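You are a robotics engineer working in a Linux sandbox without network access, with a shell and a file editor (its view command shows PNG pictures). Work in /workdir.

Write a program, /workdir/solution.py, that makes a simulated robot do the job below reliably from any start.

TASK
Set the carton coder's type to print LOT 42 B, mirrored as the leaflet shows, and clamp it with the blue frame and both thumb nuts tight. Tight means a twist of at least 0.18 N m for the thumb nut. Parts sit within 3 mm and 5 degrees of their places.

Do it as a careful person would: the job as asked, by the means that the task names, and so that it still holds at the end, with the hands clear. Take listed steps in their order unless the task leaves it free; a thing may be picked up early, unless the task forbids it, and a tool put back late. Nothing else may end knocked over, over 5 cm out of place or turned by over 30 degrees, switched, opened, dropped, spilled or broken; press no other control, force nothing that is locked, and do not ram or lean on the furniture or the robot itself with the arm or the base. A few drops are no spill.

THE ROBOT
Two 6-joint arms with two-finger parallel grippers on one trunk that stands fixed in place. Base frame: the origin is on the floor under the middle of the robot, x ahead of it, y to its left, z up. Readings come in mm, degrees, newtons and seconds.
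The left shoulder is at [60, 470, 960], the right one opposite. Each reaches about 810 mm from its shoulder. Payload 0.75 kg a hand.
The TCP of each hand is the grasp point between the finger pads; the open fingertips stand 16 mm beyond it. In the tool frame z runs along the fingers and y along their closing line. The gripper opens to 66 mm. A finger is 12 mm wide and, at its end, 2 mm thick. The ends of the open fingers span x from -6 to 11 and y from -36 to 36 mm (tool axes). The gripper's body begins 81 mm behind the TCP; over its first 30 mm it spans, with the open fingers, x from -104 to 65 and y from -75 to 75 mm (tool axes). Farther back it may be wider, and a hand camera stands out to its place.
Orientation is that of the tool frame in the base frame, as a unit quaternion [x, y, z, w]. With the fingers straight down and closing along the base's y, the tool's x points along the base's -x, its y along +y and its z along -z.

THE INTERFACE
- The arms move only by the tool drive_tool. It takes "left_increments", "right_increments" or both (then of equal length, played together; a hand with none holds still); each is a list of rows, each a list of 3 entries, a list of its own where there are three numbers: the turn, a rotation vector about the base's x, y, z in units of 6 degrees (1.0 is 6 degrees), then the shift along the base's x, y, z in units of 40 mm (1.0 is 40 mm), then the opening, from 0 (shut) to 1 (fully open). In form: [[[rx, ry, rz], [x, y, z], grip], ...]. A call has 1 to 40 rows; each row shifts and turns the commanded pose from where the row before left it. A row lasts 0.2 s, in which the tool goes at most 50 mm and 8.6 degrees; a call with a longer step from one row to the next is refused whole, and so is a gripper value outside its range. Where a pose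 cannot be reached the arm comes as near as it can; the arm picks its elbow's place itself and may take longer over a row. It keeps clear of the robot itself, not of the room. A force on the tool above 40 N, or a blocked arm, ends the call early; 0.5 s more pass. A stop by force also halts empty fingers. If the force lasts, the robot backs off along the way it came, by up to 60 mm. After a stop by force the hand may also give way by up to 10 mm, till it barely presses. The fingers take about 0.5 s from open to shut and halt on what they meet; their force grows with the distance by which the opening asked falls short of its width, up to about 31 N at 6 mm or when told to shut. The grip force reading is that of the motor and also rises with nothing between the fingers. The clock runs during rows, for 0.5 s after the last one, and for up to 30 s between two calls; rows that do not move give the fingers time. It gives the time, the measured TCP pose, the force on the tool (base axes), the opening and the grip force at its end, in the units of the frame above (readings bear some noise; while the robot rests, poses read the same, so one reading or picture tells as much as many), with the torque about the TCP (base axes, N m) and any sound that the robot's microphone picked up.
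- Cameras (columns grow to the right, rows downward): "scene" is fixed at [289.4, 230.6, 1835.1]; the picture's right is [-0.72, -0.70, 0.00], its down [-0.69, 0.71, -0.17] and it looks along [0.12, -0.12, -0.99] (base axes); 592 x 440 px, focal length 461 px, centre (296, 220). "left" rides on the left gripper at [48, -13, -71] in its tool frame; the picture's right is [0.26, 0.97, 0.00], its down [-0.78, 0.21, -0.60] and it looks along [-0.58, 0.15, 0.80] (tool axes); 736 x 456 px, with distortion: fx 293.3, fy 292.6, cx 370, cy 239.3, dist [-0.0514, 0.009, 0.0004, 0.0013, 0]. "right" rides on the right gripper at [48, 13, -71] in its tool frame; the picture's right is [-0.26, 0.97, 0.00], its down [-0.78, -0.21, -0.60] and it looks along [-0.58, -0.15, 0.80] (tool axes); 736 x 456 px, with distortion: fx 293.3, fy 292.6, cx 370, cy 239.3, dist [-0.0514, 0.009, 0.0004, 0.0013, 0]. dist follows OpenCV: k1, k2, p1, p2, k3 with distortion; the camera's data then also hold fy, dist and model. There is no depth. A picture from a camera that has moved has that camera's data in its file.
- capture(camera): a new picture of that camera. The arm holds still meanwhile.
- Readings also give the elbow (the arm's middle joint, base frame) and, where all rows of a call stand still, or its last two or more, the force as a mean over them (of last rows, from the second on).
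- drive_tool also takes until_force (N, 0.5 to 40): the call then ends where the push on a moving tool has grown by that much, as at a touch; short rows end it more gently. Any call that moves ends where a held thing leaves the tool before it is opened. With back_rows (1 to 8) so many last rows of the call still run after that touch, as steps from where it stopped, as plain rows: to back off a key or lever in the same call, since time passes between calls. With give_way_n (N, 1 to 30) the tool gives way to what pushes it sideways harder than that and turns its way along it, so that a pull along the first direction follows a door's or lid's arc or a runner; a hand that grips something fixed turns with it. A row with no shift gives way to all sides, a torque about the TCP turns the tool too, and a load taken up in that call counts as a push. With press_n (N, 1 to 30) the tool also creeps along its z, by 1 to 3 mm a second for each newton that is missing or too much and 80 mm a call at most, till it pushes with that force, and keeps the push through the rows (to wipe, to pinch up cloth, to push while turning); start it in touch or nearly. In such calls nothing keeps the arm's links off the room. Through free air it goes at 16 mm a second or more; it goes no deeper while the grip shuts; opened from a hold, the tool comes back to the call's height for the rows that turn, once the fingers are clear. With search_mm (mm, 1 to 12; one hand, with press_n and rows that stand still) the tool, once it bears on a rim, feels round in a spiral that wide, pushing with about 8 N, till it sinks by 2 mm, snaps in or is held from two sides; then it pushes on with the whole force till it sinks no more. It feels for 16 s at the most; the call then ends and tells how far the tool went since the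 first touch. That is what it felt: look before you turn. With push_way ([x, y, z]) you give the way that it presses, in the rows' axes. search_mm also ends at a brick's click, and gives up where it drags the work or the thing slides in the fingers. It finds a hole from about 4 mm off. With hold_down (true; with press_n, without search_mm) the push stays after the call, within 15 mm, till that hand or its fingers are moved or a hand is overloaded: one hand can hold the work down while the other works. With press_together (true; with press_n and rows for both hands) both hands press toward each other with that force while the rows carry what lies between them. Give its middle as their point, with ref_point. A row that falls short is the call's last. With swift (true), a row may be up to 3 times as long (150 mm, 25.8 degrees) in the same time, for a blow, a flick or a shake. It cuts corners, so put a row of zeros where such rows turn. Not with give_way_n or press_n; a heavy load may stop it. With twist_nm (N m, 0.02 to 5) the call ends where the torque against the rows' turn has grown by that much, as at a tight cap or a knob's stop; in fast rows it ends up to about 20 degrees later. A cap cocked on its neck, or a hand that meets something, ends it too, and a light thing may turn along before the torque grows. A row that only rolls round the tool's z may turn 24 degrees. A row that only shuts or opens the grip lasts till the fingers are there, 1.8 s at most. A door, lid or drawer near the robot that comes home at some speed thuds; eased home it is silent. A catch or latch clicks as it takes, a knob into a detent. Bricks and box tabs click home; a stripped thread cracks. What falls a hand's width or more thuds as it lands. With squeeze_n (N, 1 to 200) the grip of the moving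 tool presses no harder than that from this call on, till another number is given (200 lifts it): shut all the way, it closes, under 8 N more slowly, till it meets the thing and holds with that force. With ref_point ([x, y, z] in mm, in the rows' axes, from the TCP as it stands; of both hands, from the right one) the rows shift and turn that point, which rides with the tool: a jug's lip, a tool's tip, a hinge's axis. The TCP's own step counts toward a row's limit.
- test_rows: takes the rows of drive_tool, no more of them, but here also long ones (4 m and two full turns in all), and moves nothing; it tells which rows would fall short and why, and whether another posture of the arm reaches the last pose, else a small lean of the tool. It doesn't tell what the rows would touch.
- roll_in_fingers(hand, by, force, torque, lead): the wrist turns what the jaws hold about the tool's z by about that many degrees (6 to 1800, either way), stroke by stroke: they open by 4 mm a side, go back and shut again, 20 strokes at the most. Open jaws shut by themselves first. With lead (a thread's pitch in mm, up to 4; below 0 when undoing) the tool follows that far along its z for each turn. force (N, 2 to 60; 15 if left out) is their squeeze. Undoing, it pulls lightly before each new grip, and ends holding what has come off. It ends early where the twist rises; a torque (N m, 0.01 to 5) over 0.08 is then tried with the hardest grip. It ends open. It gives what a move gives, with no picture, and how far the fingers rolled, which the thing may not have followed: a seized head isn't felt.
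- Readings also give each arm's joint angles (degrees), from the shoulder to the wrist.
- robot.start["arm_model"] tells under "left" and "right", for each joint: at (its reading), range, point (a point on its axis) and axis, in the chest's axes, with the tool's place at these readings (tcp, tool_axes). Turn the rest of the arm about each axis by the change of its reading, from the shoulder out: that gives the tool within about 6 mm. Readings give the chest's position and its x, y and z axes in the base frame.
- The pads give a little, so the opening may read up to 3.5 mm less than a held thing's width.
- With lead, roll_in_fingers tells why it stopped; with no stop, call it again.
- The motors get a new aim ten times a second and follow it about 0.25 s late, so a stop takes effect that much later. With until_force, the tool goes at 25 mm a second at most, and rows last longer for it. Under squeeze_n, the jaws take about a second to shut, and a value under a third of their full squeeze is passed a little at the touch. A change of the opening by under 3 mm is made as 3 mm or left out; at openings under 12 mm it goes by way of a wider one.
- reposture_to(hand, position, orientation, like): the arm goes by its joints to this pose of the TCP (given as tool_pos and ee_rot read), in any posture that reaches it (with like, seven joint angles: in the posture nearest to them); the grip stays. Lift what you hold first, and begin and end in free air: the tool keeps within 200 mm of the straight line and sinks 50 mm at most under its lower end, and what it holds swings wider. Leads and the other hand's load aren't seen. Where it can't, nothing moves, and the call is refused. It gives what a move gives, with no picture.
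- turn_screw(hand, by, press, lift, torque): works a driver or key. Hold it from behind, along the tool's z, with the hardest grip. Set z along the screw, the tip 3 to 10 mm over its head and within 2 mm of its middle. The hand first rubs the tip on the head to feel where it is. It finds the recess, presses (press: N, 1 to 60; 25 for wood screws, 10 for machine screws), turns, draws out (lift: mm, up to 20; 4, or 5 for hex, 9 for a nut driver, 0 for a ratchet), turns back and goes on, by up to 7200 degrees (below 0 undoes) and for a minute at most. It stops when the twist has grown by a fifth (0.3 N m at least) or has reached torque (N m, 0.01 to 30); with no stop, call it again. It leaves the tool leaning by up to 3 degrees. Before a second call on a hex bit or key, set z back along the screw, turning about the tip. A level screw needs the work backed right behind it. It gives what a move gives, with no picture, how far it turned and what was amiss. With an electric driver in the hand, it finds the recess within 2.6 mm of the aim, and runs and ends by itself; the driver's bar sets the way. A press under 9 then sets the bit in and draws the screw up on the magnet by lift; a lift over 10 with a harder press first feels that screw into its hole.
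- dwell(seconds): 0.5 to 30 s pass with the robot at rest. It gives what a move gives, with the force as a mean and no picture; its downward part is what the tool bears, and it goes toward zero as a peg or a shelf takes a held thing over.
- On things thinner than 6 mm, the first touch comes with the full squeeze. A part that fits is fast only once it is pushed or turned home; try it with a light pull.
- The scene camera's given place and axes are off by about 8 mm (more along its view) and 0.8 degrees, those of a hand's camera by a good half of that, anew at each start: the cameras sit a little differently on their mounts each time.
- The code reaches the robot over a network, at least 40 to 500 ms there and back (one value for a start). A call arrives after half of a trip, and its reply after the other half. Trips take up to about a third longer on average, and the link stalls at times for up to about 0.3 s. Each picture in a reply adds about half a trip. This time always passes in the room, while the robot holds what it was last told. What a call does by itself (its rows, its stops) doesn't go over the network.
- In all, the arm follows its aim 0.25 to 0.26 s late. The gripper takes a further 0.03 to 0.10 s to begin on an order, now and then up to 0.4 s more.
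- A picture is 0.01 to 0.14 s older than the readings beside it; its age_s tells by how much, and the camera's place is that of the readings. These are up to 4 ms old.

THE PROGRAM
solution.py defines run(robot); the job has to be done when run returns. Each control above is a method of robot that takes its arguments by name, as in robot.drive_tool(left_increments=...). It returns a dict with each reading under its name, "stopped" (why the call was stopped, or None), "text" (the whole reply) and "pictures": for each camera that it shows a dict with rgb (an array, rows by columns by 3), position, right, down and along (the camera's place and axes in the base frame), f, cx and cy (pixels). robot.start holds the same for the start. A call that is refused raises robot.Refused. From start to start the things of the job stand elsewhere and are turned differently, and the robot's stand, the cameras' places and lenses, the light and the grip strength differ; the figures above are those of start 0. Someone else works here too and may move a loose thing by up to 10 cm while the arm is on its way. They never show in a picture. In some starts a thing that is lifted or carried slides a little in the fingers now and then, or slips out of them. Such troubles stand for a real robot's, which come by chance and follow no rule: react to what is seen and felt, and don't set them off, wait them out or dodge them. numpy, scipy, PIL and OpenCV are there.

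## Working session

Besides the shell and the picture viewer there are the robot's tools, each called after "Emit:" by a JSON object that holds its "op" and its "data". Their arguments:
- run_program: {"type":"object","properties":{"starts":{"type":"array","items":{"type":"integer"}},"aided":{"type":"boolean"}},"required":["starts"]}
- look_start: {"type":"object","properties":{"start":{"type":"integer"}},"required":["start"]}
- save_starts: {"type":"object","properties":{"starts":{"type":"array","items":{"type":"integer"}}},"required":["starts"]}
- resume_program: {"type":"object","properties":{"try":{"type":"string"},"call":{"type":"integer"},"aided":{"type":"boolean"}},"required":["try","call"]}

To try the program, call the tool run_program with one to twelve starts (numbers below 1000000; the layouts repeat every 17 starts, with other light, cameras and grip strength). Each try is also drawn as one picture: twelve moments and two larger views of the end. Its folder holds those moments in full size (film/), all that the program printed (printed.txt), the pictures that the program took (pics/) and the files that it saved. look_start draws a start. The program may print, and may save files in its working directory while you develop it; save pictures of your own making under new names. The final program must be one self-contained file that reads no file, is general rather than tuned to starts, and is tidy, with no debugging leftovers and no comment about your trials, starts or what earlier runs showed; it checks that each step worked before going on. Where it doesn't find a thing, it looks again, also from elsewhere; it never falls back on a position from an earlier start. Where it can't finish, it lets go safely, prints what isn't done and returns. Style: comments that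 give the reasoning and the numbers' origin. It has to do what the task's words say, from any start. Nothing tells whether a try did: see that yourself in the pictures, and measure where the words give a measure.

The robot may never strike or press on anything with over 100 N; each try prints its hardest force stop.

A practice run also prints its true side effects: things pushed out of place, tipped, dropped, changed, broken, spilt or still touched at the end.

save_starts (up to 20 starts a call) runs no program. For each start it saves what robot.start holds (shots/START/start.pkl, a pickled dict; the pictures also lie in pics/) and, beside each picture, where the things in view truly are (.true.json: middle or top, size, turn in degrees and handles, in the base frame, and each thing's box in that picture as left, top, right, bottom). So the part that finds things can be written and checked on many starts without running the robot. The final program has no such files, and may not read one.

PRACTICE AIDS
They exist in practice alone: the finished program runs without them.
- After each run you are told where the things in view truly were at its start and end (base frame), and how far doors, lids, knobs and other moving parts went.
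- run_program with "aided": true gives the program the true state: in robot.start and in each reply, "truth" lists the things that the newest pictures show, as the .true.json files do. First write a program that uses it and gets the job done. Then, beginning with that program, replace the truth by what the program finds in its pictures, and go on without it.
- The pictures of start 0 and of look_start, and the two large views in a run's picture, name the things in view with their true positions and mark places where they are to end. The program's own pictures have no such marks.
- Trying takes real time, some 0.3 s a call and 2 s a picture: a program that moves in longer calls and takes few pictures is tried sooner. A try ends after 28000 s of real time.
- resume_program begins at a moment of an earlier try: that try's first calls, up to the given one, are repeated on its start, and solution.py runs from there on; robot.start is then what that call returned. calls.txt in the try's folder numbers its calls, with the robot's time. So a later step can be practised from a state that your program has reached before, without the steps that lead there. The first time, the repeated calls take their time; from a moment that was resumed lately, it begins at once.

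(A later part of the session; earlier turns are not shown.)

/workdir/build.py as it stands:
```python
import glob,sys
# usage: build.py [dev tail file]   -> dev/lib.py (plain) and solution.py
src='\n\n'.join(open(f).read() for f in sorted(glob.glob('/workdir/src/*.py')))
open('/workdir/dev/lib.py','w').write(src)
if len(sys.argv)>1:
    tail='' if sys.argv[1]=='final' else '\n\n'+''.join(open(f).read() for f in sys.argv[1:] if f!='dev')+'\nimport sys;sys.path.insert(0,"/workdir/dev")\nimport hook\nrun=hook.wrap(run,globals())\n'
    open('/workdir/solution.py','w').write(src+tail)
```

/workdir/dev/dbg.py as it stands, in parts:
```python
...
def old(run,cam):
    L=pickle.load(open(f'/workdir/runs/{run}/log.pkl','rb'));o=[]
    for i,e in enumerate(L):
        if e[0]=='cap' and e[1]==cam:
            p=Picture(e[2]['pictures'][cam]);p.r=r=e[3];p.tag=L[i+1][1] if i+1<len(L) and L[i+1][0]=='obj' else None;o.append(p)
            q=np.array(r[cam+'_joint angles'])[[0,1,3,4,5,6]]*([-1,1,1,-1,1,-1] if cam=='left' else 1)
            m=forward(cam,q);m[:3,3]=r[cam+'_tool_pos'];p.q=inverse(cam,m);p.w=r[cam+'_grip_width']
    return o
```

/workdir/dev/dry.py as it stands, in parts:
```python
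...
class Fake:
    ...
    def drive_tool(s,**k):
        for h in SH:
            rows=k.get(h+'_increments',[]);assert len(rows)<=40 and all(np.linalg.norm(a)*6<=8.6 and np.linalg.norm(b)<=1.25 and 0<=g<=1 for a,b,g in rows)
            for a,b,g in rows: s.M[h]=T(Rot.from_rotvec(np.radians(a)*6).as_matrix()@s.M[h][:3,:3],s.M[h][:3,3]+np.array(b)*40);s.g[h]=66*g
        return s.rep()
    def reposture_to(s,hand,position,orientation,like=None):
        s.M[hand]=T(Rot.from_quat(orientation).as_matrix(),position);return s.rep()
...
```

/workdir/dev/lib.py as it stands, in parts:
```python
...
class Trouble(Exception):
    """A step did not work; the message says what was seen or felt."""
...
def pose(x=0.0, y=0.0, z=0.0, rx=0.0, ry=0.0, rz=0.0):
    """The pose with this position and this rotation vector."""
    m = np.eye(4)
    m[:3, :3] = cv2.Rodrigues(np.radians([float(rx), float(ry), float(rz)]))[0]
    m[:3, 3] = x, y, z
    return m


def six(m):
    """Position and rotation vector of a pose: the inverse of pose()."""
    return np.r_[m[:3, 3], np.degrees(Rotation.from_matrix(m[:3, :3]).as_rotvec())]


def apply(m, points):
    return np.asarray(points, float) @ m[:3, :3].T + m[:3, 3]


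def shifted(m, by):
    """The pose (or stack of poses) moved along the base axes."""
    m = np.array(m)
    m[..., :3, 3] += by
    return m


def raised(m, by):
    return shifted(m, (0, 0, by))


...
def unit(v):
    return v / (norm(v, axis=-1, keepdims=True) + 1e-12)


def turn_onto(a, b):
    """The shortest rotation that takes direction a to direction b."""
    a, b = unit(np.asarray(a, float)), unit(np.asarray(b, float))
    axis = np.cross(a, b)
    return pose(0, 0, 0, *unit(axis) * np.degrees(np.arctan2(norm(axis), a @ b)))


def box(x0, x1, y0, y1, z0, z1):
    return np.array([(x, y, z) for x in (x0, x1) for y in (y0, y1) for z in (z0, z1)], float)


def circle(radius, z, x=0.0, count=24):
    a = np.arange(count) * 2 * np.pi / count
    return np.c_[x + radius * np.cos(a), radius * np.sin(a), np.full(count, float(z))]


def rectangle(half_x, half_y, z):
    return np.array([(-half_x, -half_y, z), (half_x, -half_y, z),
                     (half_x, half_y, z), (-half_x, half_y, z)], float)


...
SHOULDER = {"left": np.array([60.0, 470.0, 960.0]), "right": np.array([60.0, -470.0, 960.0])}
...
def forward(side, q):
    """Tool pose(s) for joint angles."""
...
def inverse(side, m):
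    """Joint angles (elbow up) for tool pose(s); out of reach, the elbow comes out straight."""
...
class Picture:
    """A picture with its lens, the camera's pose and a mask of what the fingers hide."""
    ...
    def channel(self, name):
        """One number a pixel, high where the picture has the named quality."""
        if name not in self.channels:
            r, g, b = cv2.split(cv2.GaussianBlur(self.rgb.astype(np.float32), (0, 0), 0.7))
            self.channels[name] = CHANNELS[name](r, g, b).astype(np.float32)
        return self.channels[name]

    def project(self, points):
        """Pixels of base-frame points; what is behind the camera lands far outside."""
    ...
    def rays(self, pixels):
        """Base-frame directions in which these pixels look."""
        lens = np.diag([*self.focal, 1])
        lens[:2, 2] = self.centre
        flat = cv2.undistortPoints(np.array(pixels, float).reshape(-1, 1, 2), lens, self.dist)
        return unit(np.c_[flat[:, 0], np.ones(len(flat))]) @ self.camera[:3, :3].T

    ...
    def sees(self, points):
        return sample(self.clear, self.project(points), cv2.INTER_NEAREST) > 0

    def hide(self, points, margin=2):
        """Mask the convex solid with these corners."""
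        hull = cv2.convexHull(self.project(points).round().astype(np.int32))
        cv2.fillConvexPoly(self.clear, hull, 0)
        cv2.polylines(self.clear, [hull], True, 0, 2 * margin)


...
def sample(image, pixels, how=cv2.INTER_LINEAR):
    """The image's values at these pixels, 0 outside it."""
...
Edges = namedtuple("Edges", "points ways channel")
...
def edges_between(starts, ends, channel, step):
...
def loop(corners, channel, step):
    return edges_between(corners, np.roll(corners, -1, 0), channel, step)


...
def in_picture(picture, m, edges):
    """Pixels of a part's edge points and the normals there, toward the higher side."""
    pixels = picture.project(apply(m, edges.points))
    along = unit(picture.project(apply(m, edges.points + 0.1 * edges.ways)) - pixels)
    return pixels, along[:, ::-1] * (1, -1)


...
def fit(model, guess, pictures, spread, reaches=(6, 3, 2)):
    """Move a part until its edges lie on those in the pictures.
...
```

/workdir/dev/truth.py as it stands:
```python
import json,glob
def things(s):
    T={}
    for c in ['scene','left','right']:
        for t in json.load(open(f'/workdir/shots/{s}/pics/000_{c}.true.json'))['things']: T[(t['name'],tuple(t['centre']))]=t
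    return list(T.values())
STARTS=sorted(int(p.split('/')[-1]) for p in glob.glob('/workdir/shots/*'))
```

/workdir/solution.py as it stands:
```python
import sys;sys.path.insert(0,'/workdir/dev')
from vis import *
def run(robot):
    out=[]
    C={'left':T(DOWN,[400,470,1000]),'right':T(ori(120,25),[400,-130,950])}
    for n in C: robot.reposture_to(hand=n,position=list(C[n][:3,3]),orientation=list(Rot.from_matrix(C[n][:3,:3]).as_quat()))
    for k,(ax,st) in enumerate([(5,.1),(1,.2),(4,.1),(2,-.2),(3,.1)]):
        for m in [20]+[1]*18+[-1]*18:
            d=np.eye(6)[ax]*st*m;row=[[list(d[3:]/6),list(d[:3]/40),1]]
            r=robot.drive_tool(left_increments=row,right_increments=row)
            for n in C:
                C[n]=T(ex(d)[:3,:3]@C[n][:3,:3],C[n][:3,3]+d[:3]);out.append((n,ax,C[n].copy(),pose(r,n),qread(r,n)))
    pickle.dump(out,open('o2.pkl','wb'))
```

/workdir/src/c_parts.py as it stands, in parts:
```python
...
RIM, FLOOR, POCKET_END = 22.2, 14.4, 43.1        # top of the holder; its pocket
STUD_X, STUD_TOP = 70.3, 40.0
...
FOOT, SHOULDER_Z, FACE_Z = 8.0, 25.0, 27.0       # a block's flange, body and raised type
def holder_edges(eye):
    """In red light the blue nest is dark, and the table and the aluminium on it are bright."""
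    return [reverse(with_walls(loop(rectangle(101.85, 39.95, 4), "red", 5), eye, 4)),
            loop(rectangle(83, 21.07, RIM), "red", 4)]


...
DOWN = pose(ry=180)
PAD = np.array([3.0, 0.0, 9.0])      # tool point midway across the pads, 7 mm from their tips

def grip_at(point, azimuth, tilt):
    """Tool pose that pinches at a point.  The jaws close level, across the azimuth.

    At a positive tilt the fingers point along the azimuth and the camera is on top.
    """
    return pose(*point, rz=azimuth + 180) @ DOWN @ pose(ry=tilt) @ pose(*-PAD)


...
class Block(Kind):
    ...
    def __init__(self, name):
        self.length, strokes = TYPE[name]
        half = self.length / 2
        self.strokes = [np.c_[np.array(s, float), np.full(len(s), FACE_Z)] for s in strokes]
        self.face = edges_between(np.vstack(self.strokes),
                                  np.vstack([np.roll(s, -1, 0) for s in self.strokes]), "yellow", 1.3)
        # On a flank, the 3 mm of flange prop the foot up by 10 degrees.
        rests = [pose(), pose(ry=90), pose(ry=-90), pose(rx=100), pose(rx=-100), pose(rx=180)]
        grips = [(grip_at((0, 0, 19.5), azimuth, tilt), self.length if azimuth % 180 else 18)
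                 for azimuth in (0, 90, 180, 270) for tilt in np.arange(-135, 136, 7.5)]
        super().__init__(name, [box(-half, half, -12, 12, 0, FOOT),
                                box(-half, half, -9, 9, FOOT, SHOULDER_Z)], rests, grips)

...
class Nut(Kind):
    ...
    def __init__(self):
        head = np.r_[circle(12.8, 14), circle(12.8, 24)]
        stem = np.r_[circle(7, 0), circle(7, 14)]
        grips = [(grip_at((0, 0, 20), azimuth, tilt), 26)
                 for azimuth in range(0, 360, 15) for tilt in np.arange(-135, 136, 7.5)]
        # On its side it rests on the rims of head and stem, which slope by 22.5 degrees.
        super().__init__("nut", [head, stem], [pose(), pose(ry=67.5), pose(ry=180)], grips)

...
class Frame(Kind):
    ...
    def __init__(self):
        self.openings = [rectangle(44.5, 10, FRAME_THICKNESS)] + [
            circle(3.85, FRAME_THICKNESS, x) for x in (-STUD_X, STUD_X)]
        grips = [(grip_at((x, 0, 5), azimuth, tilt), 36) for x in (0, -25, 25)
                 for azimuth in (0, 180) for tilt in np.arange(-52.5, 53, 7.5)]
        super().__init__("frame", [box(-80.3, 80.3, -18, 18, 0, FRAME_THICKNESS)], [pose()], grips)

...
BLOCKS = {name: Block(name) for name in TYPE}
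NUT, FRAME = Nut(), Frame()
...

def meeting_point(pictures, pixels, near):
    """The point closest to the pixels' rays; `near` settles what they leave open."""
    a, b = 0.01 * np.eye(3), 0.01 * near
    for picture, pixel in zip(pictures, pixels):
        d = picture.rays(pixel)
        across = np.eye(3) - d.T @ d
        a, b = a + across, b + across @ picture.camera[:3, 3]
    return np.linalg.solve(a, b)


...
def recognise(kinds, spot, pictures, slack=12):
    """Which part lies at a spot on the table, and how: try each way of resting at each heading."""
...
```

View /workdir/tmp/a.png

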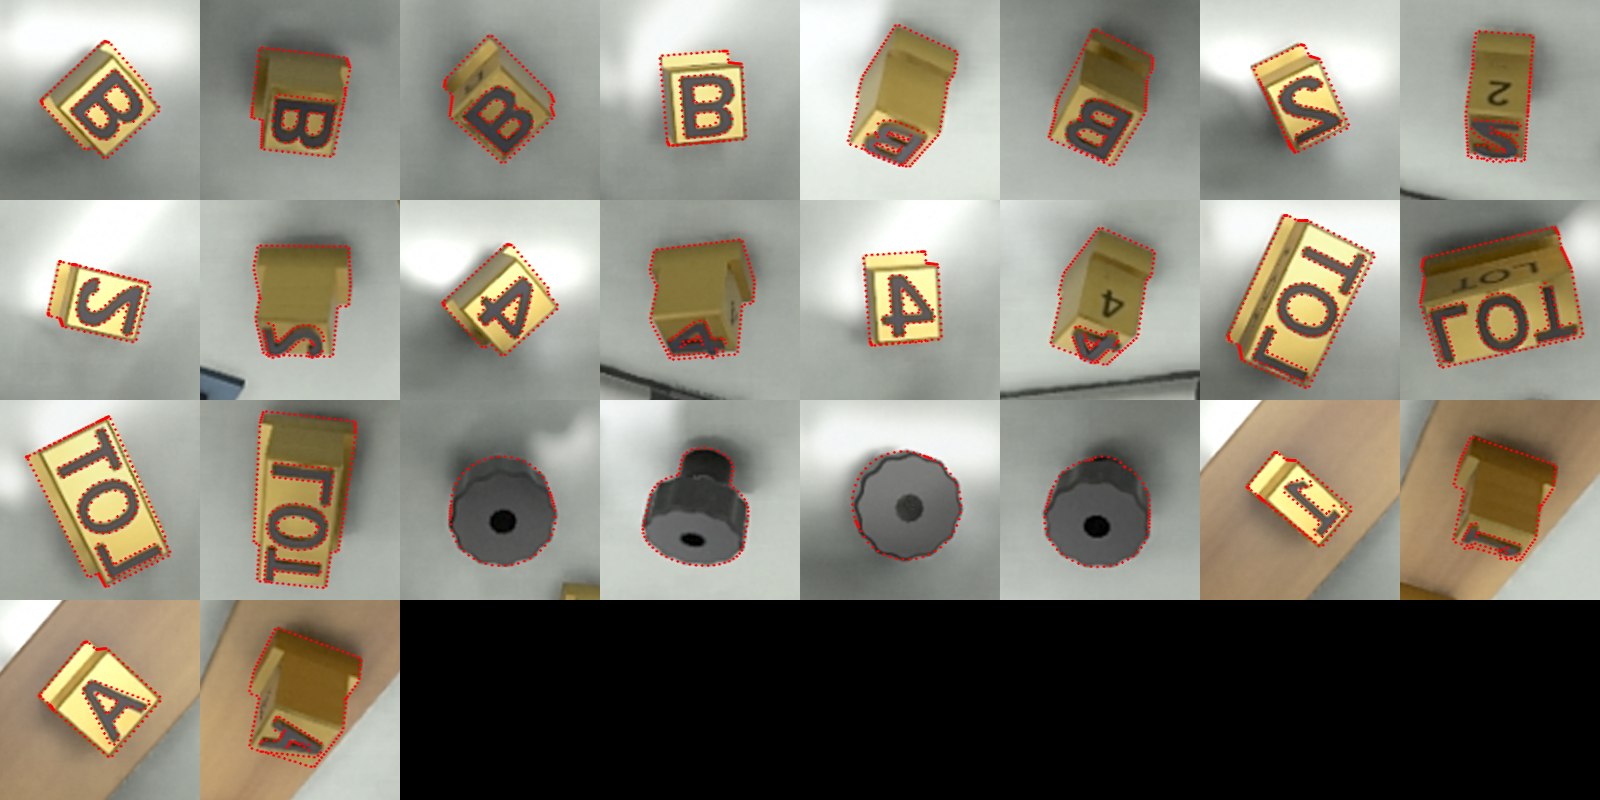

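```bash
cd /workdir && python3 - <<'E'
s=open('src/c_parts.py').read()
s=s.replace("PAD = np.array([3.0, 0.0, 9.0])      # tool point midway across the pads, 7 mm from their tips","PAD = np.array([3.0, 0.0, 13.0])     # tool point midway across the pads, 3 mm from their tips")
s=s.replace("grip_at((0, 0, 19.5)","grip_at((-1 * (azimuth % 180 == 0), 0, 16.5)").replace("grip_at((0, 0, 20)","grip_at((0, 0, 18)").replace("grip_at((x, 0, 5)","grip_at((x, 0, 2)")
open('src/c_parts.py','w').write(s)
E
cat > src/d_arm.py <<'E'
# ---------------------------------------------------------------- one arm and its camera

FULL_OPENING = 66.0
# Corners of the finger on the tool's +y side, with its pad at y = 0.
FINGER = np.array([(8, 0, 15), (-2, 0, 15), (8.5, 1.9, 15), (20, 27.6, -43), (-30, 8, -64),
                   (22, 8, -64), (29, 60, -46), (-30, 60, -70)], float)
FINGER_EDGES = edges_between([(14.21, 14.74, -14), (7, -0.1, 14.9), (-1.3, -0.2, 14)],
                             [(8.48, 1.89, 15), (-1, -0.21, 14.54), (-15.74, 3.89, -25)], "black", 1.5)


def on_finger(points, opening, sign):
    return (points + (0, opening / 2, 0)) * (1, sign, 1)


def step_sizes(tools):
    """Shifts and turns from each pose of a sequence to the next."""
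    turns = Rotation.from_matrix(tools[1:, :3, :3] @ np.swapaxes(tools[:-1, :3, :3], 1, 2))
    return np.diff(tools[:, :3, 3], axis=0), np.degrees(turns.as_rotvec())


def between(a, b, count=12):
    """Poses on the straight way from a to b."""
    step = six(inv(a) @ b)
    return np.array([a @ pose(*step * t) for t in np.linspace(0, 1, count)])


class Arm:
    """Moves one arm in true poses: its readings corrected by the calibrated joint offsets.

    Each joint comes to rest behind its command by a sag plus or minus its friction,
    according to the way it last turned.  Both are learnt from every free move (a small
    Kalman filter a joint) and added to the commands.
    """

    def __init__(self, robot, side):
        self.robot, self.side = robot, side
        self.offsets = np.zeros(6)
        self.read(robot.start)
        self.mount = inv(self.tool) @ Picture(robot.start["pictures"][side]).camera
        self.lag = np.c_[[0, -0.9, 0, 0, -0.1, 0], [0.2, 0.8, 0.4, 0.3, 0.3, 0.4]]
        self.lag_doubt = np.tile(np.diag([0.5, 0.2]) ** 2, (6, 1, 1))
        self.aim = None              # the command, as joint angles; None while it isn't known
        self.grip = 1.0
        self.held = self.hold = None     # the part in the fingers and its pose in the tool frame
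        self.parked = False

    def read(self, reply):
        signs = (-1, 1, 1, -1, 1, -1) if self.side == "left" else 1
        angles = np.delete(reply[self.side + "_joint angles"], 2) * signs
        m = forward(self.side, angles)
        m[:3, 3] = reply[self.side + "_tool_pos"]       # ten times finer than the angles
        self.reading = inverse(self.side, m)
        self.opening = reply[self.side + "_grip_width"]

    @property
    def joints(self):
        return self.reading + self.offsets

    @property
    def tool(self):
        return forward(self.side, self.joints)

    # ---- moving

    def command(self, m):
        """Set the command outright (drive_tool only adds to it), so that it is known."""
        self.read(self.robot.reposture_to(hand=self.side, position=m[:3, 3].tolist(),
                                          orientation=Rotation.from_matrix(m[:3, :3]).as_quat().tolist()))
        self.aim = inverse(self.side, m)

    def send(self, aims):
        """Play joint commands as rows.  False if the robot ended the call early."""
        chain = [self.aim]
        for aim in aims:
            shift, turn = step_sizes(forward(self.side, [chain[-1], aim]))
            pieces = 1 + int(max(norm(shift) / 47, norm(turn) / 8.1))    # a row: 50 mm, 8.6 degrees
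            chain += list(np.linspace(chain[-1], aim, pieces + 1)[1:])
        rows = [[(turn / 6).tolist(), (shift / 40).tolist(), self.grip]
                for shift, turn in zip(*step_sizes(forward(self.side, chain)))]
        for first in range(0, len(rows), 40):
            reply = self.robot.drive_tool(**{self.side + "_increments": rows[first:first + 40]})
            self.read(reply)
            if reply["stopped"]:
                self.aim = self.reading + self.lag[:, 0]
                return False
        self.aim = chain[-1]
        return True

    def follow(self, path, pace=1.0, free=True):
        """Go along a dense path of true joint angles; `free` if it ends touching nothing."""
        self.parked = False
        shifts, turns = step_sizes(forward(self.side, path))
        rows = np.r_[0, np.cumsum(np.maximum(norm(shifts, axis=1) / 42, norm(turns, axis=1) / 7.6))] / pace
        # Easing out makes the joints stop alike each time, which the learnt lag relies on.
        steps = [0.4] + [1] * int(np.ceil(rows[-1] - 1.3)) + [0.6, 0.24, 0.06, 0]
        sag, friction = self.lag.T
        side = np.clip((self.aim - self.reading - sag) / friction, -1, 1)
        aims, before = [], path[0]
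        for mark in np.cumsum(steps) / sum(steps) * rows[-1]:
            q = np.array([np.interp(mark, rows, column) for column in path.T])
            side = np.clip(side + (q - before) / 0.1, -1, 1)
            aims.append(q - self.offsets + sag + friction * side)
            before = q
        done = self.send(aims)
        self.lag_doubt[:, 0, 0] += min(0.03 * rows[-1] * pace + 0.05, 0.4) ** 2   # sag goes with posture
        if done and free:
            h = np.c_[np.ones(6), side]
            doubt = np.einsum("jab,jb->ja", self.lag_doubt, h)
            gain = doubt / ((doubt * h).sum(1) + 0.12 ** 2)[:, None]
            self.lag += gain * (path[-1] - self.joints).clip(-1.5, 1.5)[:, None]
            self.lag[:, 1] = self.lag[:, 1].clip(0.1, 1.5)
            self.lag_doubt -= gain[:, :, None] * doubt[:, None]
        return done

    def line(self, target, pace=0.4, free=True):
        return self.follow(inverse(self.side, between(self.tool, target)), pace, free)

    def miss(self, target):
        """How far the pads are from where the target pose has them."""
        return apply(self.tool, PAD) - apply(target, PAD)

    def settle(self, target, within=1.2):
        """Close in on a pose.  The robot rounds its command to about 1 mm, so that is the limit."""
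        for _ in range(4):
            if norm(self.miss(target) * (1, 1, 0.7)) < within:
                break
            self.line(target)

    def set_opening(self, opening):
        self.grip = min(opening / FULL_OPENING, 1.0)
        self.send([self.aim] * 2)

    # ---- seeing

    def look(self):
        """A new picture, with the fingers masked and the camera at its calibrated place."""
        picture = Picture(self.robot.capture(camera=self.side)["pictures"][self.side])
        picture.camera = self.mount
        for sign in (-1, 1):
            picture.hide(on_finger(FINGER, self.opening, sign))
        picture.arm, picture.reading = self, self.reading
        picture.camera = self.tool @ self.mount
        return picture

    def measure_mount(self):
        """Find where the camera sits on the hand from the outline of the open fingers."""
        def fingers(_):
            return [Edges(on_finger(FINGER_EDGES.points, self.opening, sign),
                          FINGER_EDGES.ways * (sign, 1, sign), "black") for sign in (-1, 1)]

        picture = Picture(self.robot.capture(camera=self.side)["pictures"][self.side])
        picture.camera = self.mount
        found = max((fit(fingers, pose(*start), [picture], (6, 6, 6, 0.3, 0.3, 0.3), (16, 8, 4, 2))
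                     for start in box(-3, 3, -3, 3, -3, 3)), key=lambda f: f.count)
        if found.share < 0.6:
            return False
        self.mount = self.finger_mount = inv(found.pose) @ self.mount
        self.window = picture            # what the camera can see, in the tool frame
        picture.camera = self.mount
        for sign in (-1, 1):
            picture.hide(on_finger(FINGER, FULL_OPENING, sign))
        return True

    def would_see(self, tools, points):
        """For each tool pose, which of the points the camera would have in view."""
        return self.window.sees((points - tools[:, None, :3, 3]) @ tools[:, :3, :3])


# ---------------------------------------------------------------- reach and room

def lattice(xs, ys, zs, radius):
    return [(x, y, z, radius) for x in xs for y in ys for z in zs]


# The hand as balls (x, y, z, radius) in the tool frame.  One finger, as FINGER:
FINGER_BALLS = np.array(
    lattice((-2, 3, 8), [1], [15], 1) + lattice((-3, 3, 8), [2.7], [8], 2.4)
    + lattice((-5, 1, 7), [5], [-1], 4) + lattice((-6, 7), [8.5], [-13], 6.5)
    + lattice((-9, 8), [13], [-28], 9) + lattice((-12, 10), [19], [-46], 13)
    + lattice((-14, 12), [25], [-68], 18))
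# The slide rail, the camera, the box on the other side of the hand, the motor and the wrist:
HAND_BALLS = np.array(
    lattice((-25, 25), (-57, -19, 19, 57), [-98], 24) + lattice([50], (-14, 14), [-84], 24)
    + lattice((-72, -98), (-17, 17), [-126], 25) + lattice([0], [0], (-150, -200), 50))

Obstacle = namedtuple("Obstacle", "into half")      # a box: base-to-box transform, half sizes


def obstacle(m, corners):
    low, high = corners.min(0), corners.max(0)
    return Obstacle(inv(m @ pose(*(low + high) / 2)), (high - low) / 2)


def distance(points, obstacles):
    """From each point to the nearest obstacle; below zero inside one."""
    flat = np.reshape(points, (-1, 3))
    nearest = np.full(len(flat), np.inf)
    for into, half in obstacles:
        x, y, z = (abs(apply(into, flat)) - half).T
        outside = np.sqrt(x.clip(0) ** 2 + y.clip(0) ** 2 + z.clip(0) ** 2)
        nearest = np.minimum(nearest, outside + np.maximum(np.maximum(x, y), z).clip(None, 0))
    return nearest.reshape(np.shape(points)[:-1])


def clearance(tools, opening, obstacles, load=()):
    """For each tool pose, the least gap between the obstacles and the hand with its load."""
    balls = np.vstack([(FINGER_BALLS + (0, opening / 2, 0, 0)) * (1, sign, 1, 1) for sign in (-1, 1)]
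                      + [HAND_BALLS] + [(*corner, 0) for corner in load])
    centres = balls[:, :3] @ np.swapaxes(tools[:, :3, :3], 1, 2) + tools[:, None, :3, 3]
    return (distance(centres, obstacles) - balls[:, 3]).min(1, initial=np.inf)


# The joints' ranges less 3 to 5 degrees for their lag.  The elbow (straight at 11 degrees)
# and the wrist (straight at 0) are kept bent, as the arm loses a direction there.
JOINT_LOW = np.array([-170, -100, 27, -170, 10, -171])
JOINT_HIGH = np.array([170, 67, 170, 170, 122, 171])
JOINT_EASE = np.array([10, 5, 18, 10, 12, 10])


def strain(arm, tools):
    """0 for poses that the arm takes with ease, 1 a joint at its limit, infinite beyond."""
    q = inverse(arm.side, tools) - arm.offsets
    room = np.minimum(q - JOINT_LOW, JOINT_HIGH - q) / JOINT_EASE
    return np.where((room > 0).all(-1), ((1 - room).clip(0) ** 2).sum(-1), np.inf)
E
cat > src/e_bench.py <<'E'
# ---------------------------------------------------------------- the bench

# The nest is screwed to the bench, so these hold in the holder's frame.
WORK_AREA = np.array([(-405, -216), (300, 170)])     # from the bench's left and front edges on
FIXTURES = [
    (pose(), box(-2000, 2000, -2000, 2000, -500, 0)),         # the table
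    (pose(), box(-102, 102, -40, 40, 0, 4)),                  # the nest's plate
    (pose(), box(-90, -58, -28, 28, 0, 15)),                  # its corner stops
    (pose(), box(58, 90, -28, 28, 0, 15)),
    (pose(), box(-83, 83, -21, 21, 0, RIM)),                  # the holder
    (pose(), box(83, 175, -11, 11, 0, 24)),                   # its handle
    (pose(STUD_X), box(-3, 3, -3, 3, 0, STUD_TOP)),
    (pose(-STUD_X), box(-3, 3, -3, 3, 0, STUD_TOP)),
    (pose(363, 50, rz=-45), box(-215, 215, -100, 100, 0, 110)),    # the leaflet, leaning back
    (pose(363, 50, rz=-45), box(-215, 215, -60, 100, 0, 270)),
    (pose(), box(-150, 260, 200, 600, 0, 190)),               # the cartons at the back
]
NOMINAL_TABLE = 750.0        # only for the first look; the true height comes from the calibration


def spot_holder(picture):
    """Candidates for the holder's pose, best first, from a picture laid flat on the table.

    It is a bright bar on a dark blue plate, with a black handle at one end.
    """
    cell = 3.0
    x, y = np.meshgrid(np.arange(60, 900, cell), np.arange(-950, 950, cell))
    floor = np.dstack([x, y, np.full(x.shape, NOMINAL_TABLE + 10)])
    rgb = sample(picture.rgb, picture.project(floor)).astype(np.float32) + 10
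    flat = np.dstack([np.log(rgb[..., 0]), np.log(rgb[..., 2] / rgb[..., 0]).clip(-0.2, 0.7)])
    seen = picture.sees(floor)
    flat[~seen] = np.median(flat[seen], axis=0) if seen.any() else 0
    found = []
    for yaw in range(0, 360, 6):
        model = np.zeros((127, 127, 2), np.float32)
        for at, half_x, half_y, shade in [(0, 102, 40, (-1, 0.5)), (0, 83, 21, (0.1, 0)),
                                          (138, 35, 10, (-1.3, 0))]:
            corners = apply(pose(rz=yaw) @ pose(at), rectangle(half_x, half_y, 0))[:, :2]
            cv2.fillConvexPoly(model, np.int32(corners / cell + 63.5), shade)
        near = cv2.dilate(np.float32(model[..., 0] != 0), np.ones((9, 9)))
        model = (model - model[near > 0].mean(0)) * near[..., None]
        total = sum(cv2.filter2D(flat[..., k], -1, model[..., k]) for k in range(2))
        variance = (cv2.filter2D((flat ** 2).sum(2), -1, near)
                    - (cv2.filter2D(flat, -1, near) ** 2).sum(2) / near.sum())
        score = total / norm(model) / np.sqrt(variance.clip(0) + 0.02 * near.sum())
        _, best, _, (column, row) = cv2.minMaxLoc(score)
        found.append((best, pose(x[row, column], y[row, column], NOMINAL_TABLE, rz=yaw)))
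    return max(found, key=lambda candidate: candidate[0])


def fit_holder(picture, guess, slack):
    """The holder's pose in one picture, from a guess that may be `slack` pixels off."""
    red = cv2.GaussianBlur(picture.channel("red"), (0, 0), 1.8)
    slope = np.dstack([cv2.Sobel(red, -1, 1, 0), cv2.Sobel(red, -1, 0, 1)]) / 8
    slope *= (picture.clear / (norm(slope, axis=2) + 5))[..., None]
    shifts = np.mgrid[-slack:slack + 1:2, -slack:slack + 1:2].reshape(2, -1).T
    eye, middle = picture.camera[:3, 3], picture.project(guess[:3, 3])
    starts = []
    for yaw in (-6, -4, -2, 0, 2, 4, 6):
        m, scores = guess @ pose(rz=yaw), 0
        for edges in holder_edges(apply(inv(m), eye)):
            pixels, normals = in_picture(picture, m, edges)
            scores = scores + (sample(slope, pixels + shifts[:, None]) * normals).sum((1, 2))
        swing = turn_onto(*picture.rays([middle, middle + shifts[scores.argmax()]]))
        starts.append((scores.max(), pose(*eye) @ swing @ pose(*-eye) @ m))
    start = max(starts, key=lambda s: s[0])[1]
    # The long sides say nothing about the place along them, so try some.
    return max((fit(holder_edges, start @ pose(along), [picture], (10, 10, 15, 3, 3, 3), (8, 5, 3, 2))
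                for along in (-8, 0, 8)), key=lambda f: f.share)


class Bench:
    """Both arms, what they know of the bench, and how they move and look about over it."""

    def __init__(self, robot):
        self.robot = robot
        self.arms = [Arm(robot, "left"), Arm(robot, "right")]
        self.holder = None
        self.furniture = []          # the type board and the frame's rest, once seen
        self.parts = []              # loose parts, the spare type too
        self.fitted = []             # parts that are in their places
        self.sightings = []          # (picture, holder pose in the camera frame, weights)

    @property
    def table(self):
        return self.holder[2, 3]

    def obstacles(self, without=()):
        parts = [part for part in self.parts + self.fitted if part not in without]
        return ([obstacle(self.holder @ m, corners) for m, corners in FIXTURES] + self.furniture
                + [obstacle(part.pose, solid) for part in parts for solid in part.kind.solids])

    # ---- moving about

    @staticmethod
    def parking_pose(arm):
        """High in front of the arm's own shoulder, out of the other arm's way."""
        return shifted(DOWN, SHOULDER[arm.side] + (190, 0, 90))

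    def park(self, arm):
        if not arm.parked:
            self.swing(arm, self.parking_pose(arm))
            arm.parked = True

    def swing(self, arm, target):
        """Go by the joints to a pose in free air, on the lowest arch that clears everything.

        Low, because a part that slips out of the fingers should not fall far.
        """
        obstacles = self.obstacles(without=[arm.held])
        load = apply(arm.hold, arm.held.kind.corners) if arm.held else ()
        opening = max(arm.opening, arm.grip * FULL_OPENING)
        ends = np.array([arm.tool, target])
        for level in ends[:, 2, 3].min() + np.arange(0, 330, 10):
            first, last = (raised(end, max(level - end[2, 3], 0)) for end in ends)
            across = np.linspace(inverse(arm.side, first), inverse(arm.side, last), 60)
            if clearance(forward(arm.side, across), opening, obstacles, load).min() > 14:
                break
        return arm.follow(np.vstack([inverse(arm.side, between(arm.tool, first)), across,
                                     inverse(arm.side, between(last, target))]))

    def travel(self, arm, target):
        for other in self.arms:
            if other is not arm:
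                self.park(other)
        return self.swing(arm, target)

    def viewpoints(self, arm, point, ranges):
        """Tool poses within reach, in free air, whose camera looks down on a point."""
        turns = np.array([pose(rz=azimuth) @ DOWN @ pose(ry=tilt) @ pose(rx=roll)
                          for azimuth in range(0, 360, 20) for tilt in (-20, 0, 20, 40)
                          for roll in (-22, 0, 22)])
        tools = []
        for length in ranges:
            for rise in (0.1, 0.4):          # between the fingertips, or in the free half above them
                ahead = apply(arm.mount, unit(np.array([0, -rise, 1])) * length)
                tools.append(shifted(turns, point - turns[:, :3, :3] @ ahead))
        tools = np.vstack(tools)
        steep = unit((tools @ arm.mount)[:, :3, 3] - point)[:, 2] > 0.7
        tools = tools[steep & (strain(arm, tools) < 0.5)]
        return tools[clearance(tools, FULL_OPENING, self.obstacles()) > 30]

    def best_view(self, point, ranges, merit, arms=None):
        """Take the picture of a point with the highest `merit(arm, tools)`, less a toll on travel."""
        choices = []
        for arm in arms or self.arms:
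            tools = self.viewpoints(arm, point, ranges)
            if len(tools):
                way = abs(inverse(arm.side, tools) - arm.joints).max(1)
                worth = merit(arm, tools) - way / 900 - 0.1 * arm.parked
                choices.append((worth.max(), arm, tools[worth.argmax()]))
        if not choices:
            return None
        _, arm, tool = max(choices, key=lambda choice: choice[0])
        arm.grip = 1.0
        self.travel(arm, tool)
        return arm.look()

    # ---- finding the holder and calibrating on it

    def find_holder(self):
        """Park both arms and pick out the holder; sweep with the hands if the scene camera can't."""
        for arm in self.arms:
            arm.command(self.parking_pose(arm))
            arm.parked = True
        score, self.holder = spot_holder(Picture(self.robot.capture(camera="scene")["pictures"]["scene"]))
        for arm in self.arms:
            for swing in (50, 15, -20):
                if score < 0.65:
                    q = inverse(arm.side, shifted(self.parking_pose(arm), (60, 0, 20)))
                    q[0] = swing if arm.side == "right" else -swing
                    arm.follow(np.linspace(arm.joints, q))
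                    score, self.holder = max((score, self.holder), spot_holder(arm.look()),
                                             key=lambda candidate: candidate[0])
            if not arm.parked:
                arm.command(self.parking_pose(arm))
                arm.parked = True
        if score < 0.5:
            raise Trouble("the type holder is not to be seen")

    def calibrate(self, arm):
        """Look at the holder from very different postures and work out the arm's errors."""
        def corners():
            return apply(self.holder, loop(rectangle(110, 45, 5), "", 30).points)

        def unlike_the_others(_, tools):
            q = inverse(arm.side, tools)[:, None]
            novelty = norm((q - np.array(postures)) / (40, 30, 50, 50, 50, 170), axis=2).min(1)
            return novelty + 6 * arm.would_see(tools, corners()).mean(1).clip(0, 0.85)

        def upright(_, tools):
            return -tools[:, 2, 2]

        # Nothing is calibrated yet, so the first view keeps its distance.
        for length in (290, 250, 330):
            picture = self.best_view(self.holder[:3, 3], [length], upright, [arm])
            if picture and arm.measure_mount():
                break
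        else:
            return False
        postures, good = [], 0
        while picture and len(postures) < 12:
            postures.append(arm.joints)
            picture.camera = arm.tool @ arm.mount
            found = fit_holder(picture, self.holder, 44 if good < 2 else 20)
            if found.share > 0.7 and found.count > 70:
                self.add_sighting(picture, found)
                good += 1
            if good == 7:
                break
            picture = self.best_view(self.holder[:3, 3], [180, 250], unlike_the_others, [arm])
        return good >= 4

    def add_sighting(self, picture, found):
        """Refit the joint offsets, camera mounts and holder pose to all views of the holder."""
        # Edges are good to 0.3 pixel; the arm repeats to about 0.25 mm and 0.1 degree.
        doubt = (inv(found.information / 0.3 ** 2 + 1e-4 * np.eye(6))
                 + np.diag([0.25] * 3 + [0.1] * 3) ** 2)
        self.sightings.append((picture, inv(picture.camera) @ found.pose, np.linalg.cholesky(inv(doubt)).T))
        arms = [arm for arm in self.arms if any(p.arm is arm for p, _, _ in self.sightings)]
        start = self.holder
        # The heavy joints read within a degree and the wrist within three; the fingers have
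        # already given the mount to about half a millimetre.
        likely = np.array([0.7, 0.7, 0.7, 2.5, 2.5, 2.5, 0.4, 0.4, 0.4, 0.25, 0.25, 0.25])

        def misfit(x):
            self.holder = start @ pose(*x[:3], rz=x[3])
            errors = []
            for arm, own in zip(arms, x[4:].reshape(-1, 12)):
                arm.offsets, arm.mount = own[:6], pose(*own[6:]) @ arm.finger_mount
                readings, seen, weights = map(np.array, zip(*(
                    (p.reading, m, w) for p, m, w in self.sightings if p.arm is arm)))
                off = inv(self.holder) @ forward(arm.side, readings + arm.offsets) @ arm.mount @ seen
                off = np.c_[off[:, :3, 3], np.degrees(Rotation.from_matrix(off[:, :3, :3]).as_rotvec())]
                errors += [np.einsum("nij,nj->ni", weights, off).ravel(), own / likely]
            return np.concatenate(errors)

        first = np.concatenate([np.zeros(4)] + [np.r_[arm.offsets, np.zeros(6)] for arm in arms])
        misfit(least_squares(misfit, first, loss="soft_l1", f_scale=2, max_nfev=30).x)
        for p, _, _ in self.sightings:
            p.camera = forward(p.arm.side, p.reading + p.arm.offsets) @ p.arm.mount

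    # ---- finding the loose parts

    def work_area(self, cell, z):
        """A grid of base-frame points over the free part of the bench."""
        x, y = np.meshgrid(*(np.arange(low, high, cell) for low, high in WORK_AREA.T))
        return apply(self.holder, np.dstack([x, y, np.full(x.shape, z)]))

    @staticmethod
    def overlooks(eyes, points, within):
        """Whether points are near enough to a camera, and less than 50 degrees off its plumb line."""
        way = eyes - points
        return (norm(way, axis=-1) < within) & (unit(way)[..., 2] > 0.64)

    def overview(self, points, pictures):
        """Add pictures until each of the points shows in two of them."""
        for _ in range(10):
            need = 2 - sum((p.sees(points) & self.overlooks(p.camera[:3, 3], points, 430)
                            for p in pictures), np.zeros(len(points)))
            wanted = points[need > 0]
            if len(wanted) <= 0.02 * len(points):
                break

            def coverage(arm, tools):
                eyes = (tools @ arm.mount)[:, None, :3, 3]
                share = (arm.would_see(tools, wanted) & self.overlooks(eyes, wanted, 430)).mean(1)
                for p in pictures:           # a second look is worth most from somewhere else
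                    share *= (norm(eyes[:, 0] - p.camera[:3, 3], axis=1) / 90).clip(0, 1)
                return share

            crowd = norm(wanted[:, None] - wanted, axis=2) < 170
            picture = self.best_view(wanted[crowd[crowd.sum(1).argmax()]].mean(0), [270], coverage)
            if picture is None:
                break
            pictures.append(picture)

    def colour_map(self, pictures, stuff, z):
        """How much of a colour the pictures agree on at height z, on a 2 mm grid."""
        grid = self.work_area(2, z)
        total, views = np.zeros((2,) + grid.shape[:2])
        for p in pictures:
            weight = p.sees(grid) & self.overlooks(p.camera[:3, 3], grid, 430)
            total += weight * sample(p.channel(stuff), p.project(grid))
            views += weight
        return grid, total / np.maximum(views, 1)

    def spots(self, pictures, stuff):
        """Places on the table where a part of this colour seems to be, the clearest first."""
        grid, colour = self.colour_map(pictures, stuff, 17)
        if stuff == "paint":
            count, labels, stats, _ = cv2.connectedComponentsWithStats(np.uint8(colour > 0.5))
            return [grid[labels == k].mean(0) - (0, 0, 5) for k in range(1, count)
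                    if stats[k, cv2.CC_STAT_AREA] > 400]
        blob = cv2.GaussianBlur(colour, (0, 0), 2.5)
        if stuff == "dark":          # black on bright ground, which leaves out the floor and the nest
            blob = 1.3 * (blob - cv2.GaussianBlur(colour, (0, 0), 9))
            blob *= distance(grid, [obstacle(self.holder @ m, c) for m, c in FIXTURES[2:]]) > 5
        peaks = (blob == cv2.dilate(blob, np.ones((9, 9)))) & (blob > 0.33)
        return grid[peaks][np.argsort(-blob[peaks])] - (0, 0, 17)

    def close_ups(self, spot, size, pictures):
        """Two near pictures of a spot from different sides, taking new ones where needed."""
        around = spot + np.r_[circle(size, 0, count=8), circle(size, FACE_Z, count=8)]
        within = 215 + size
        chosen = []

        def apart(eyes):
            return np.all([unit(eyes - spot) @ unit(p.camera[:3, 3] - spot) < 0.93 for p in chosen], axis=0)

        def merit(arm, tools):
            eyes = (tools @ arm.mount)[:, :3, 3]
            return (2 * arm.would_see(tools, around).mean(1) + apart(eyes)
                    + unit(eyes - spot)[:, 2].clip(0, 0.9) - norm(eyes - spot, axis=1) / 400)

        for p in sorted(pictures, key=lambda p: norm(p.camera[:3, 3] - spot)):
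            eye = p.camera[:3, 3]
            if len(chosen) < 2 and self.overlooks(eye, spot, within) and apart(eye) and p.sees(around).mean() > 0.85:
                chosen.append(p)
        while len(chosen) < 2:
            picture = self.best_view(spot, [within - 60, within - 10], merit)
            if picture is None:
                break
            chosen.append(picture)
            pictures.append(picture)
        return chosen

    def survey(self, around=None, pictures=()):
        """Find the loose parts afresh: on the whole bench, or within 135 mm of a point."""
        def inside(points):
            return np.full(np.shape(points)[:-1], True) if around is None else (
                norm((points - around)[..., :2], axis=-1) < 135)

        def taken(point, parts):
            return distance(point, [obstacle(p.pose, p.kind.corners) for p in parts]) < 4

        pictures = list(pictures)
        points = self.work_area(35, 15).reshape(-1, 3)
        points = points[inside(points) & (distance(points + (0, 0, 40), self.obstacles()) > 0)]
        self.overview(points, pictures)
        found = [part for part in self.parts if not inside(part.middle)]
        for kinds, size, slack in [([FRAME], 60, 25), (list(BLOCKS.values()), 18, 14), ([NUT], 18, 10)]:
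            for spot in self.spots(pictures, kinds[0].stuff):
                if not inside(spot) or taken(np.r_[spot[:2], self.table + 17], found + self.fitted):
                    continue
                views = self.close_ups(spot, size, pictures)
                part = recognise(kinds, spot, views, slack) if views else None
                if part and part.score > 0.45 and not taken(part.middle, found + self.fitted):
                    found.append(part)
        self.parts = found
        return pictures
E
cat > dev/hook.py <<'E'
"development only: logs every call, lets a log be replayed"
import pickle,time,numpy as np,sys
np.set_printoptions(suppress=True,precision=2,linewidth=200)
class Rec:
    def __init__(s,r):
        s.r=r;s.Refused=r.Refused;s.start=r.start;s.f=open('log.pkl','wb');s.n=0;s.t=0;s.truth={};s.put('start',{},r.start)
    def put(s,name,k,r):
        import cv2
        if isinstance(r,dict):
            r=dict(r);s.t=r.get('time',s.t);s.last=r
            r['pictures']={c:dict(p,rgb=cv2.imencode('.png',np.asarray(p['rgb']),[16,1])[1]) for c,p in r.get('pictures',{}).items()}
        pickle.dump((name,k,r),s.f);s.f.flush()
    def __getattr__(s,name):
        def call(**k):
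            s.n+=1
            try: r=getattr(s.r,name)(**k)
            except s.r.Refused as e: s.put(name,k,str(e));raise
            s.put(name,k,r)
            ex=[l for l in r['text'].split('\n') if not l.startswith(('left','right','chest','time'))]
            if name!='capture' and (ex or r['stopped']): s.note('REPLY',name,r['stopped'],ex)
            return r
        return call
def wrap(run,G):
    def run2(robot):
        rec=robot if hasattr(type(robot),'replay') else Rec(robot);out=open('out.txt','w')
        def note(*a): print('[%d %.0fs]'%(rec.n,rec.t),*['%.2f'%x if isinstance(x,(float,np.floating)) else x for x in a],file=out,flush=True)
        G['note']=rec.note=note;G['REC']=rec
        return run(rec)
    return run2
def load(d):
    import cv2
    f=open(d+'/log.pkl','rb')
    while 1:
        try: name,k,r=pickle.load(f)
        except EOFError: return
        if isinstance(r,dict):
            for p in r['pictures'].values(): p['rgb']=cv2.imdecode(p['rgb'],1)
        yield name,k,r
class End(BaseException): pass
class Replay:
    replay=True
    class Refused(Exception): pass
    def __init__(s,d,stop=1e9): s.L=load(d);s.last=s.start=next(s.L)[2];s.n=0;s.t=0;s.stop=stop
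    def __getattr__(s,name):
        def call(**k):
            e=next(s.L,None);s.n+=1
            if e is None or e[0]!=name or s.n>s.stop: raise End((s.n,name))
            if isinstance(e[2],str): raise s.Refused(e[2])
            s.t=e[2].get('time',s.t);s.last=e[2];return e[2]
        return call
E
python3 build.py; cat > tmp/h2.py <<'E'
import sys,time;sys.path.insert(0,'/workdir/dev')
from dbg import *
from truth import *
t0=time.time()
for s in STARTS[:51:2]+[25,27,78,112,160]:
    st=pickle.load(open(f'shots/{s}/start.pkl','rb'));h=[a for a in things(s) if a['name']=='type holder']
    H=pose(*h[0]['centre'],rz=h[0]['yaw'])@pose(-45,0,-22) if h else pose();o=[]
    for c in ('scene','right'):
        sc,m=spot_holder(Picture(st['pictures'][c]));o.append('%.2f %s'%(sc,six(inv(H)@m)[[0,1,5]].round()))
    print(s,*o)
print(time.time()-t0)
E
python3 tmp/h2.py
```

```text
0 0.65 [14.  4.  1.] 0.28 [247.  54. 109.]
2 0.39 [ 23. -22.  -2.] 0.28 [ 4. 14. -2.]
4 0.50 [-11.  10.  -2.] 0.32 [-2.  9. -8.]
6 0.74 [10.  6. -1.] 0.38 [-36. 321.  11.]
8 0.36 [ 348. -117.  -35.] 0.35 [20. -7. -5.]
10 0.41 [ 7. 21.  3.] 0.30 [  -1.  -74. -177.]
12 0.73 [ 8.  5. -0.] 0.30 [ 565.  -11. -162.]
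14 0.54 [  5. -19.  -2.] 0.29 [258.  65. 118.]
16 0.51 [ 9. -5.  3.] 0.29 [ 552.   85. -159.]
18 0.51 [ 13. -13.  -0.] 0.33 [-11. 299.  -0.]
20 0.66 [-8. -1.  2.] 0.39 [-2. -4.  2.]
22 0.60 [-15.  -6.   2.] 0.29 [ 543.  142. -154.]
24 0.59 [12. -5. -2.] 0.33 [-214.  246.  118.]
26 0.36 [1. 6. 0.] 0.46 [-31. 428.   6.]
28 0.41 [ 0.  5. -4.] 0.31 [330. 211.  26.]
30 0.51 [-22.  -3.  -2.] 0.32 [21. 26. -2.]
32 0.53 [-9. -3.  0.] 0.45 [-8. 19.  0.]
34 0.65 [-2.  1.  1.] 0.37 [ 114.  426. -179.]
36 0.32 [-451.   99.  -92.] 0.38 [22. 14. -2.]
38 0.62 [-20.  -3.  -2.] 0.32 [-29. 322.   4.]
40 0.39 [ -5. -17.   2.] 0.27 [ 717.  -62. -166.]
42 0.33 [-15.   5.  -5.] 0.32 [ 17. -16.  -5.]
44 0.73 [20. -0. -0.] 0.38 [-26. 327.  12.]
46 0.72 [-10.   9.  -0.] 0.30 [ 93. 393.  -6.]
48 0.31 [-469.   59.  -86.] 0.49 [-5. -7.  4.]
50 0.54 [  -5.   -9. -177.] 0.28 [ 576.   93. -159.]
25 0.42 [ 0. -4.  1.] 0.46 [ -4. -25.  -5.]
27 0.68 [-24.   4.  -0.] 0.29 [-1. -4.  6.]
78 0.61 [633. -56. -54.] 0.26 [ 741. -887. -138.]
112 0.59 [-16.   7.  -3.] 0.33 [327.  89. -39.]
160 0.62 [ 4.  6. -2.] 0.58 [-1. 22. -2.]
144.57423663139343
```

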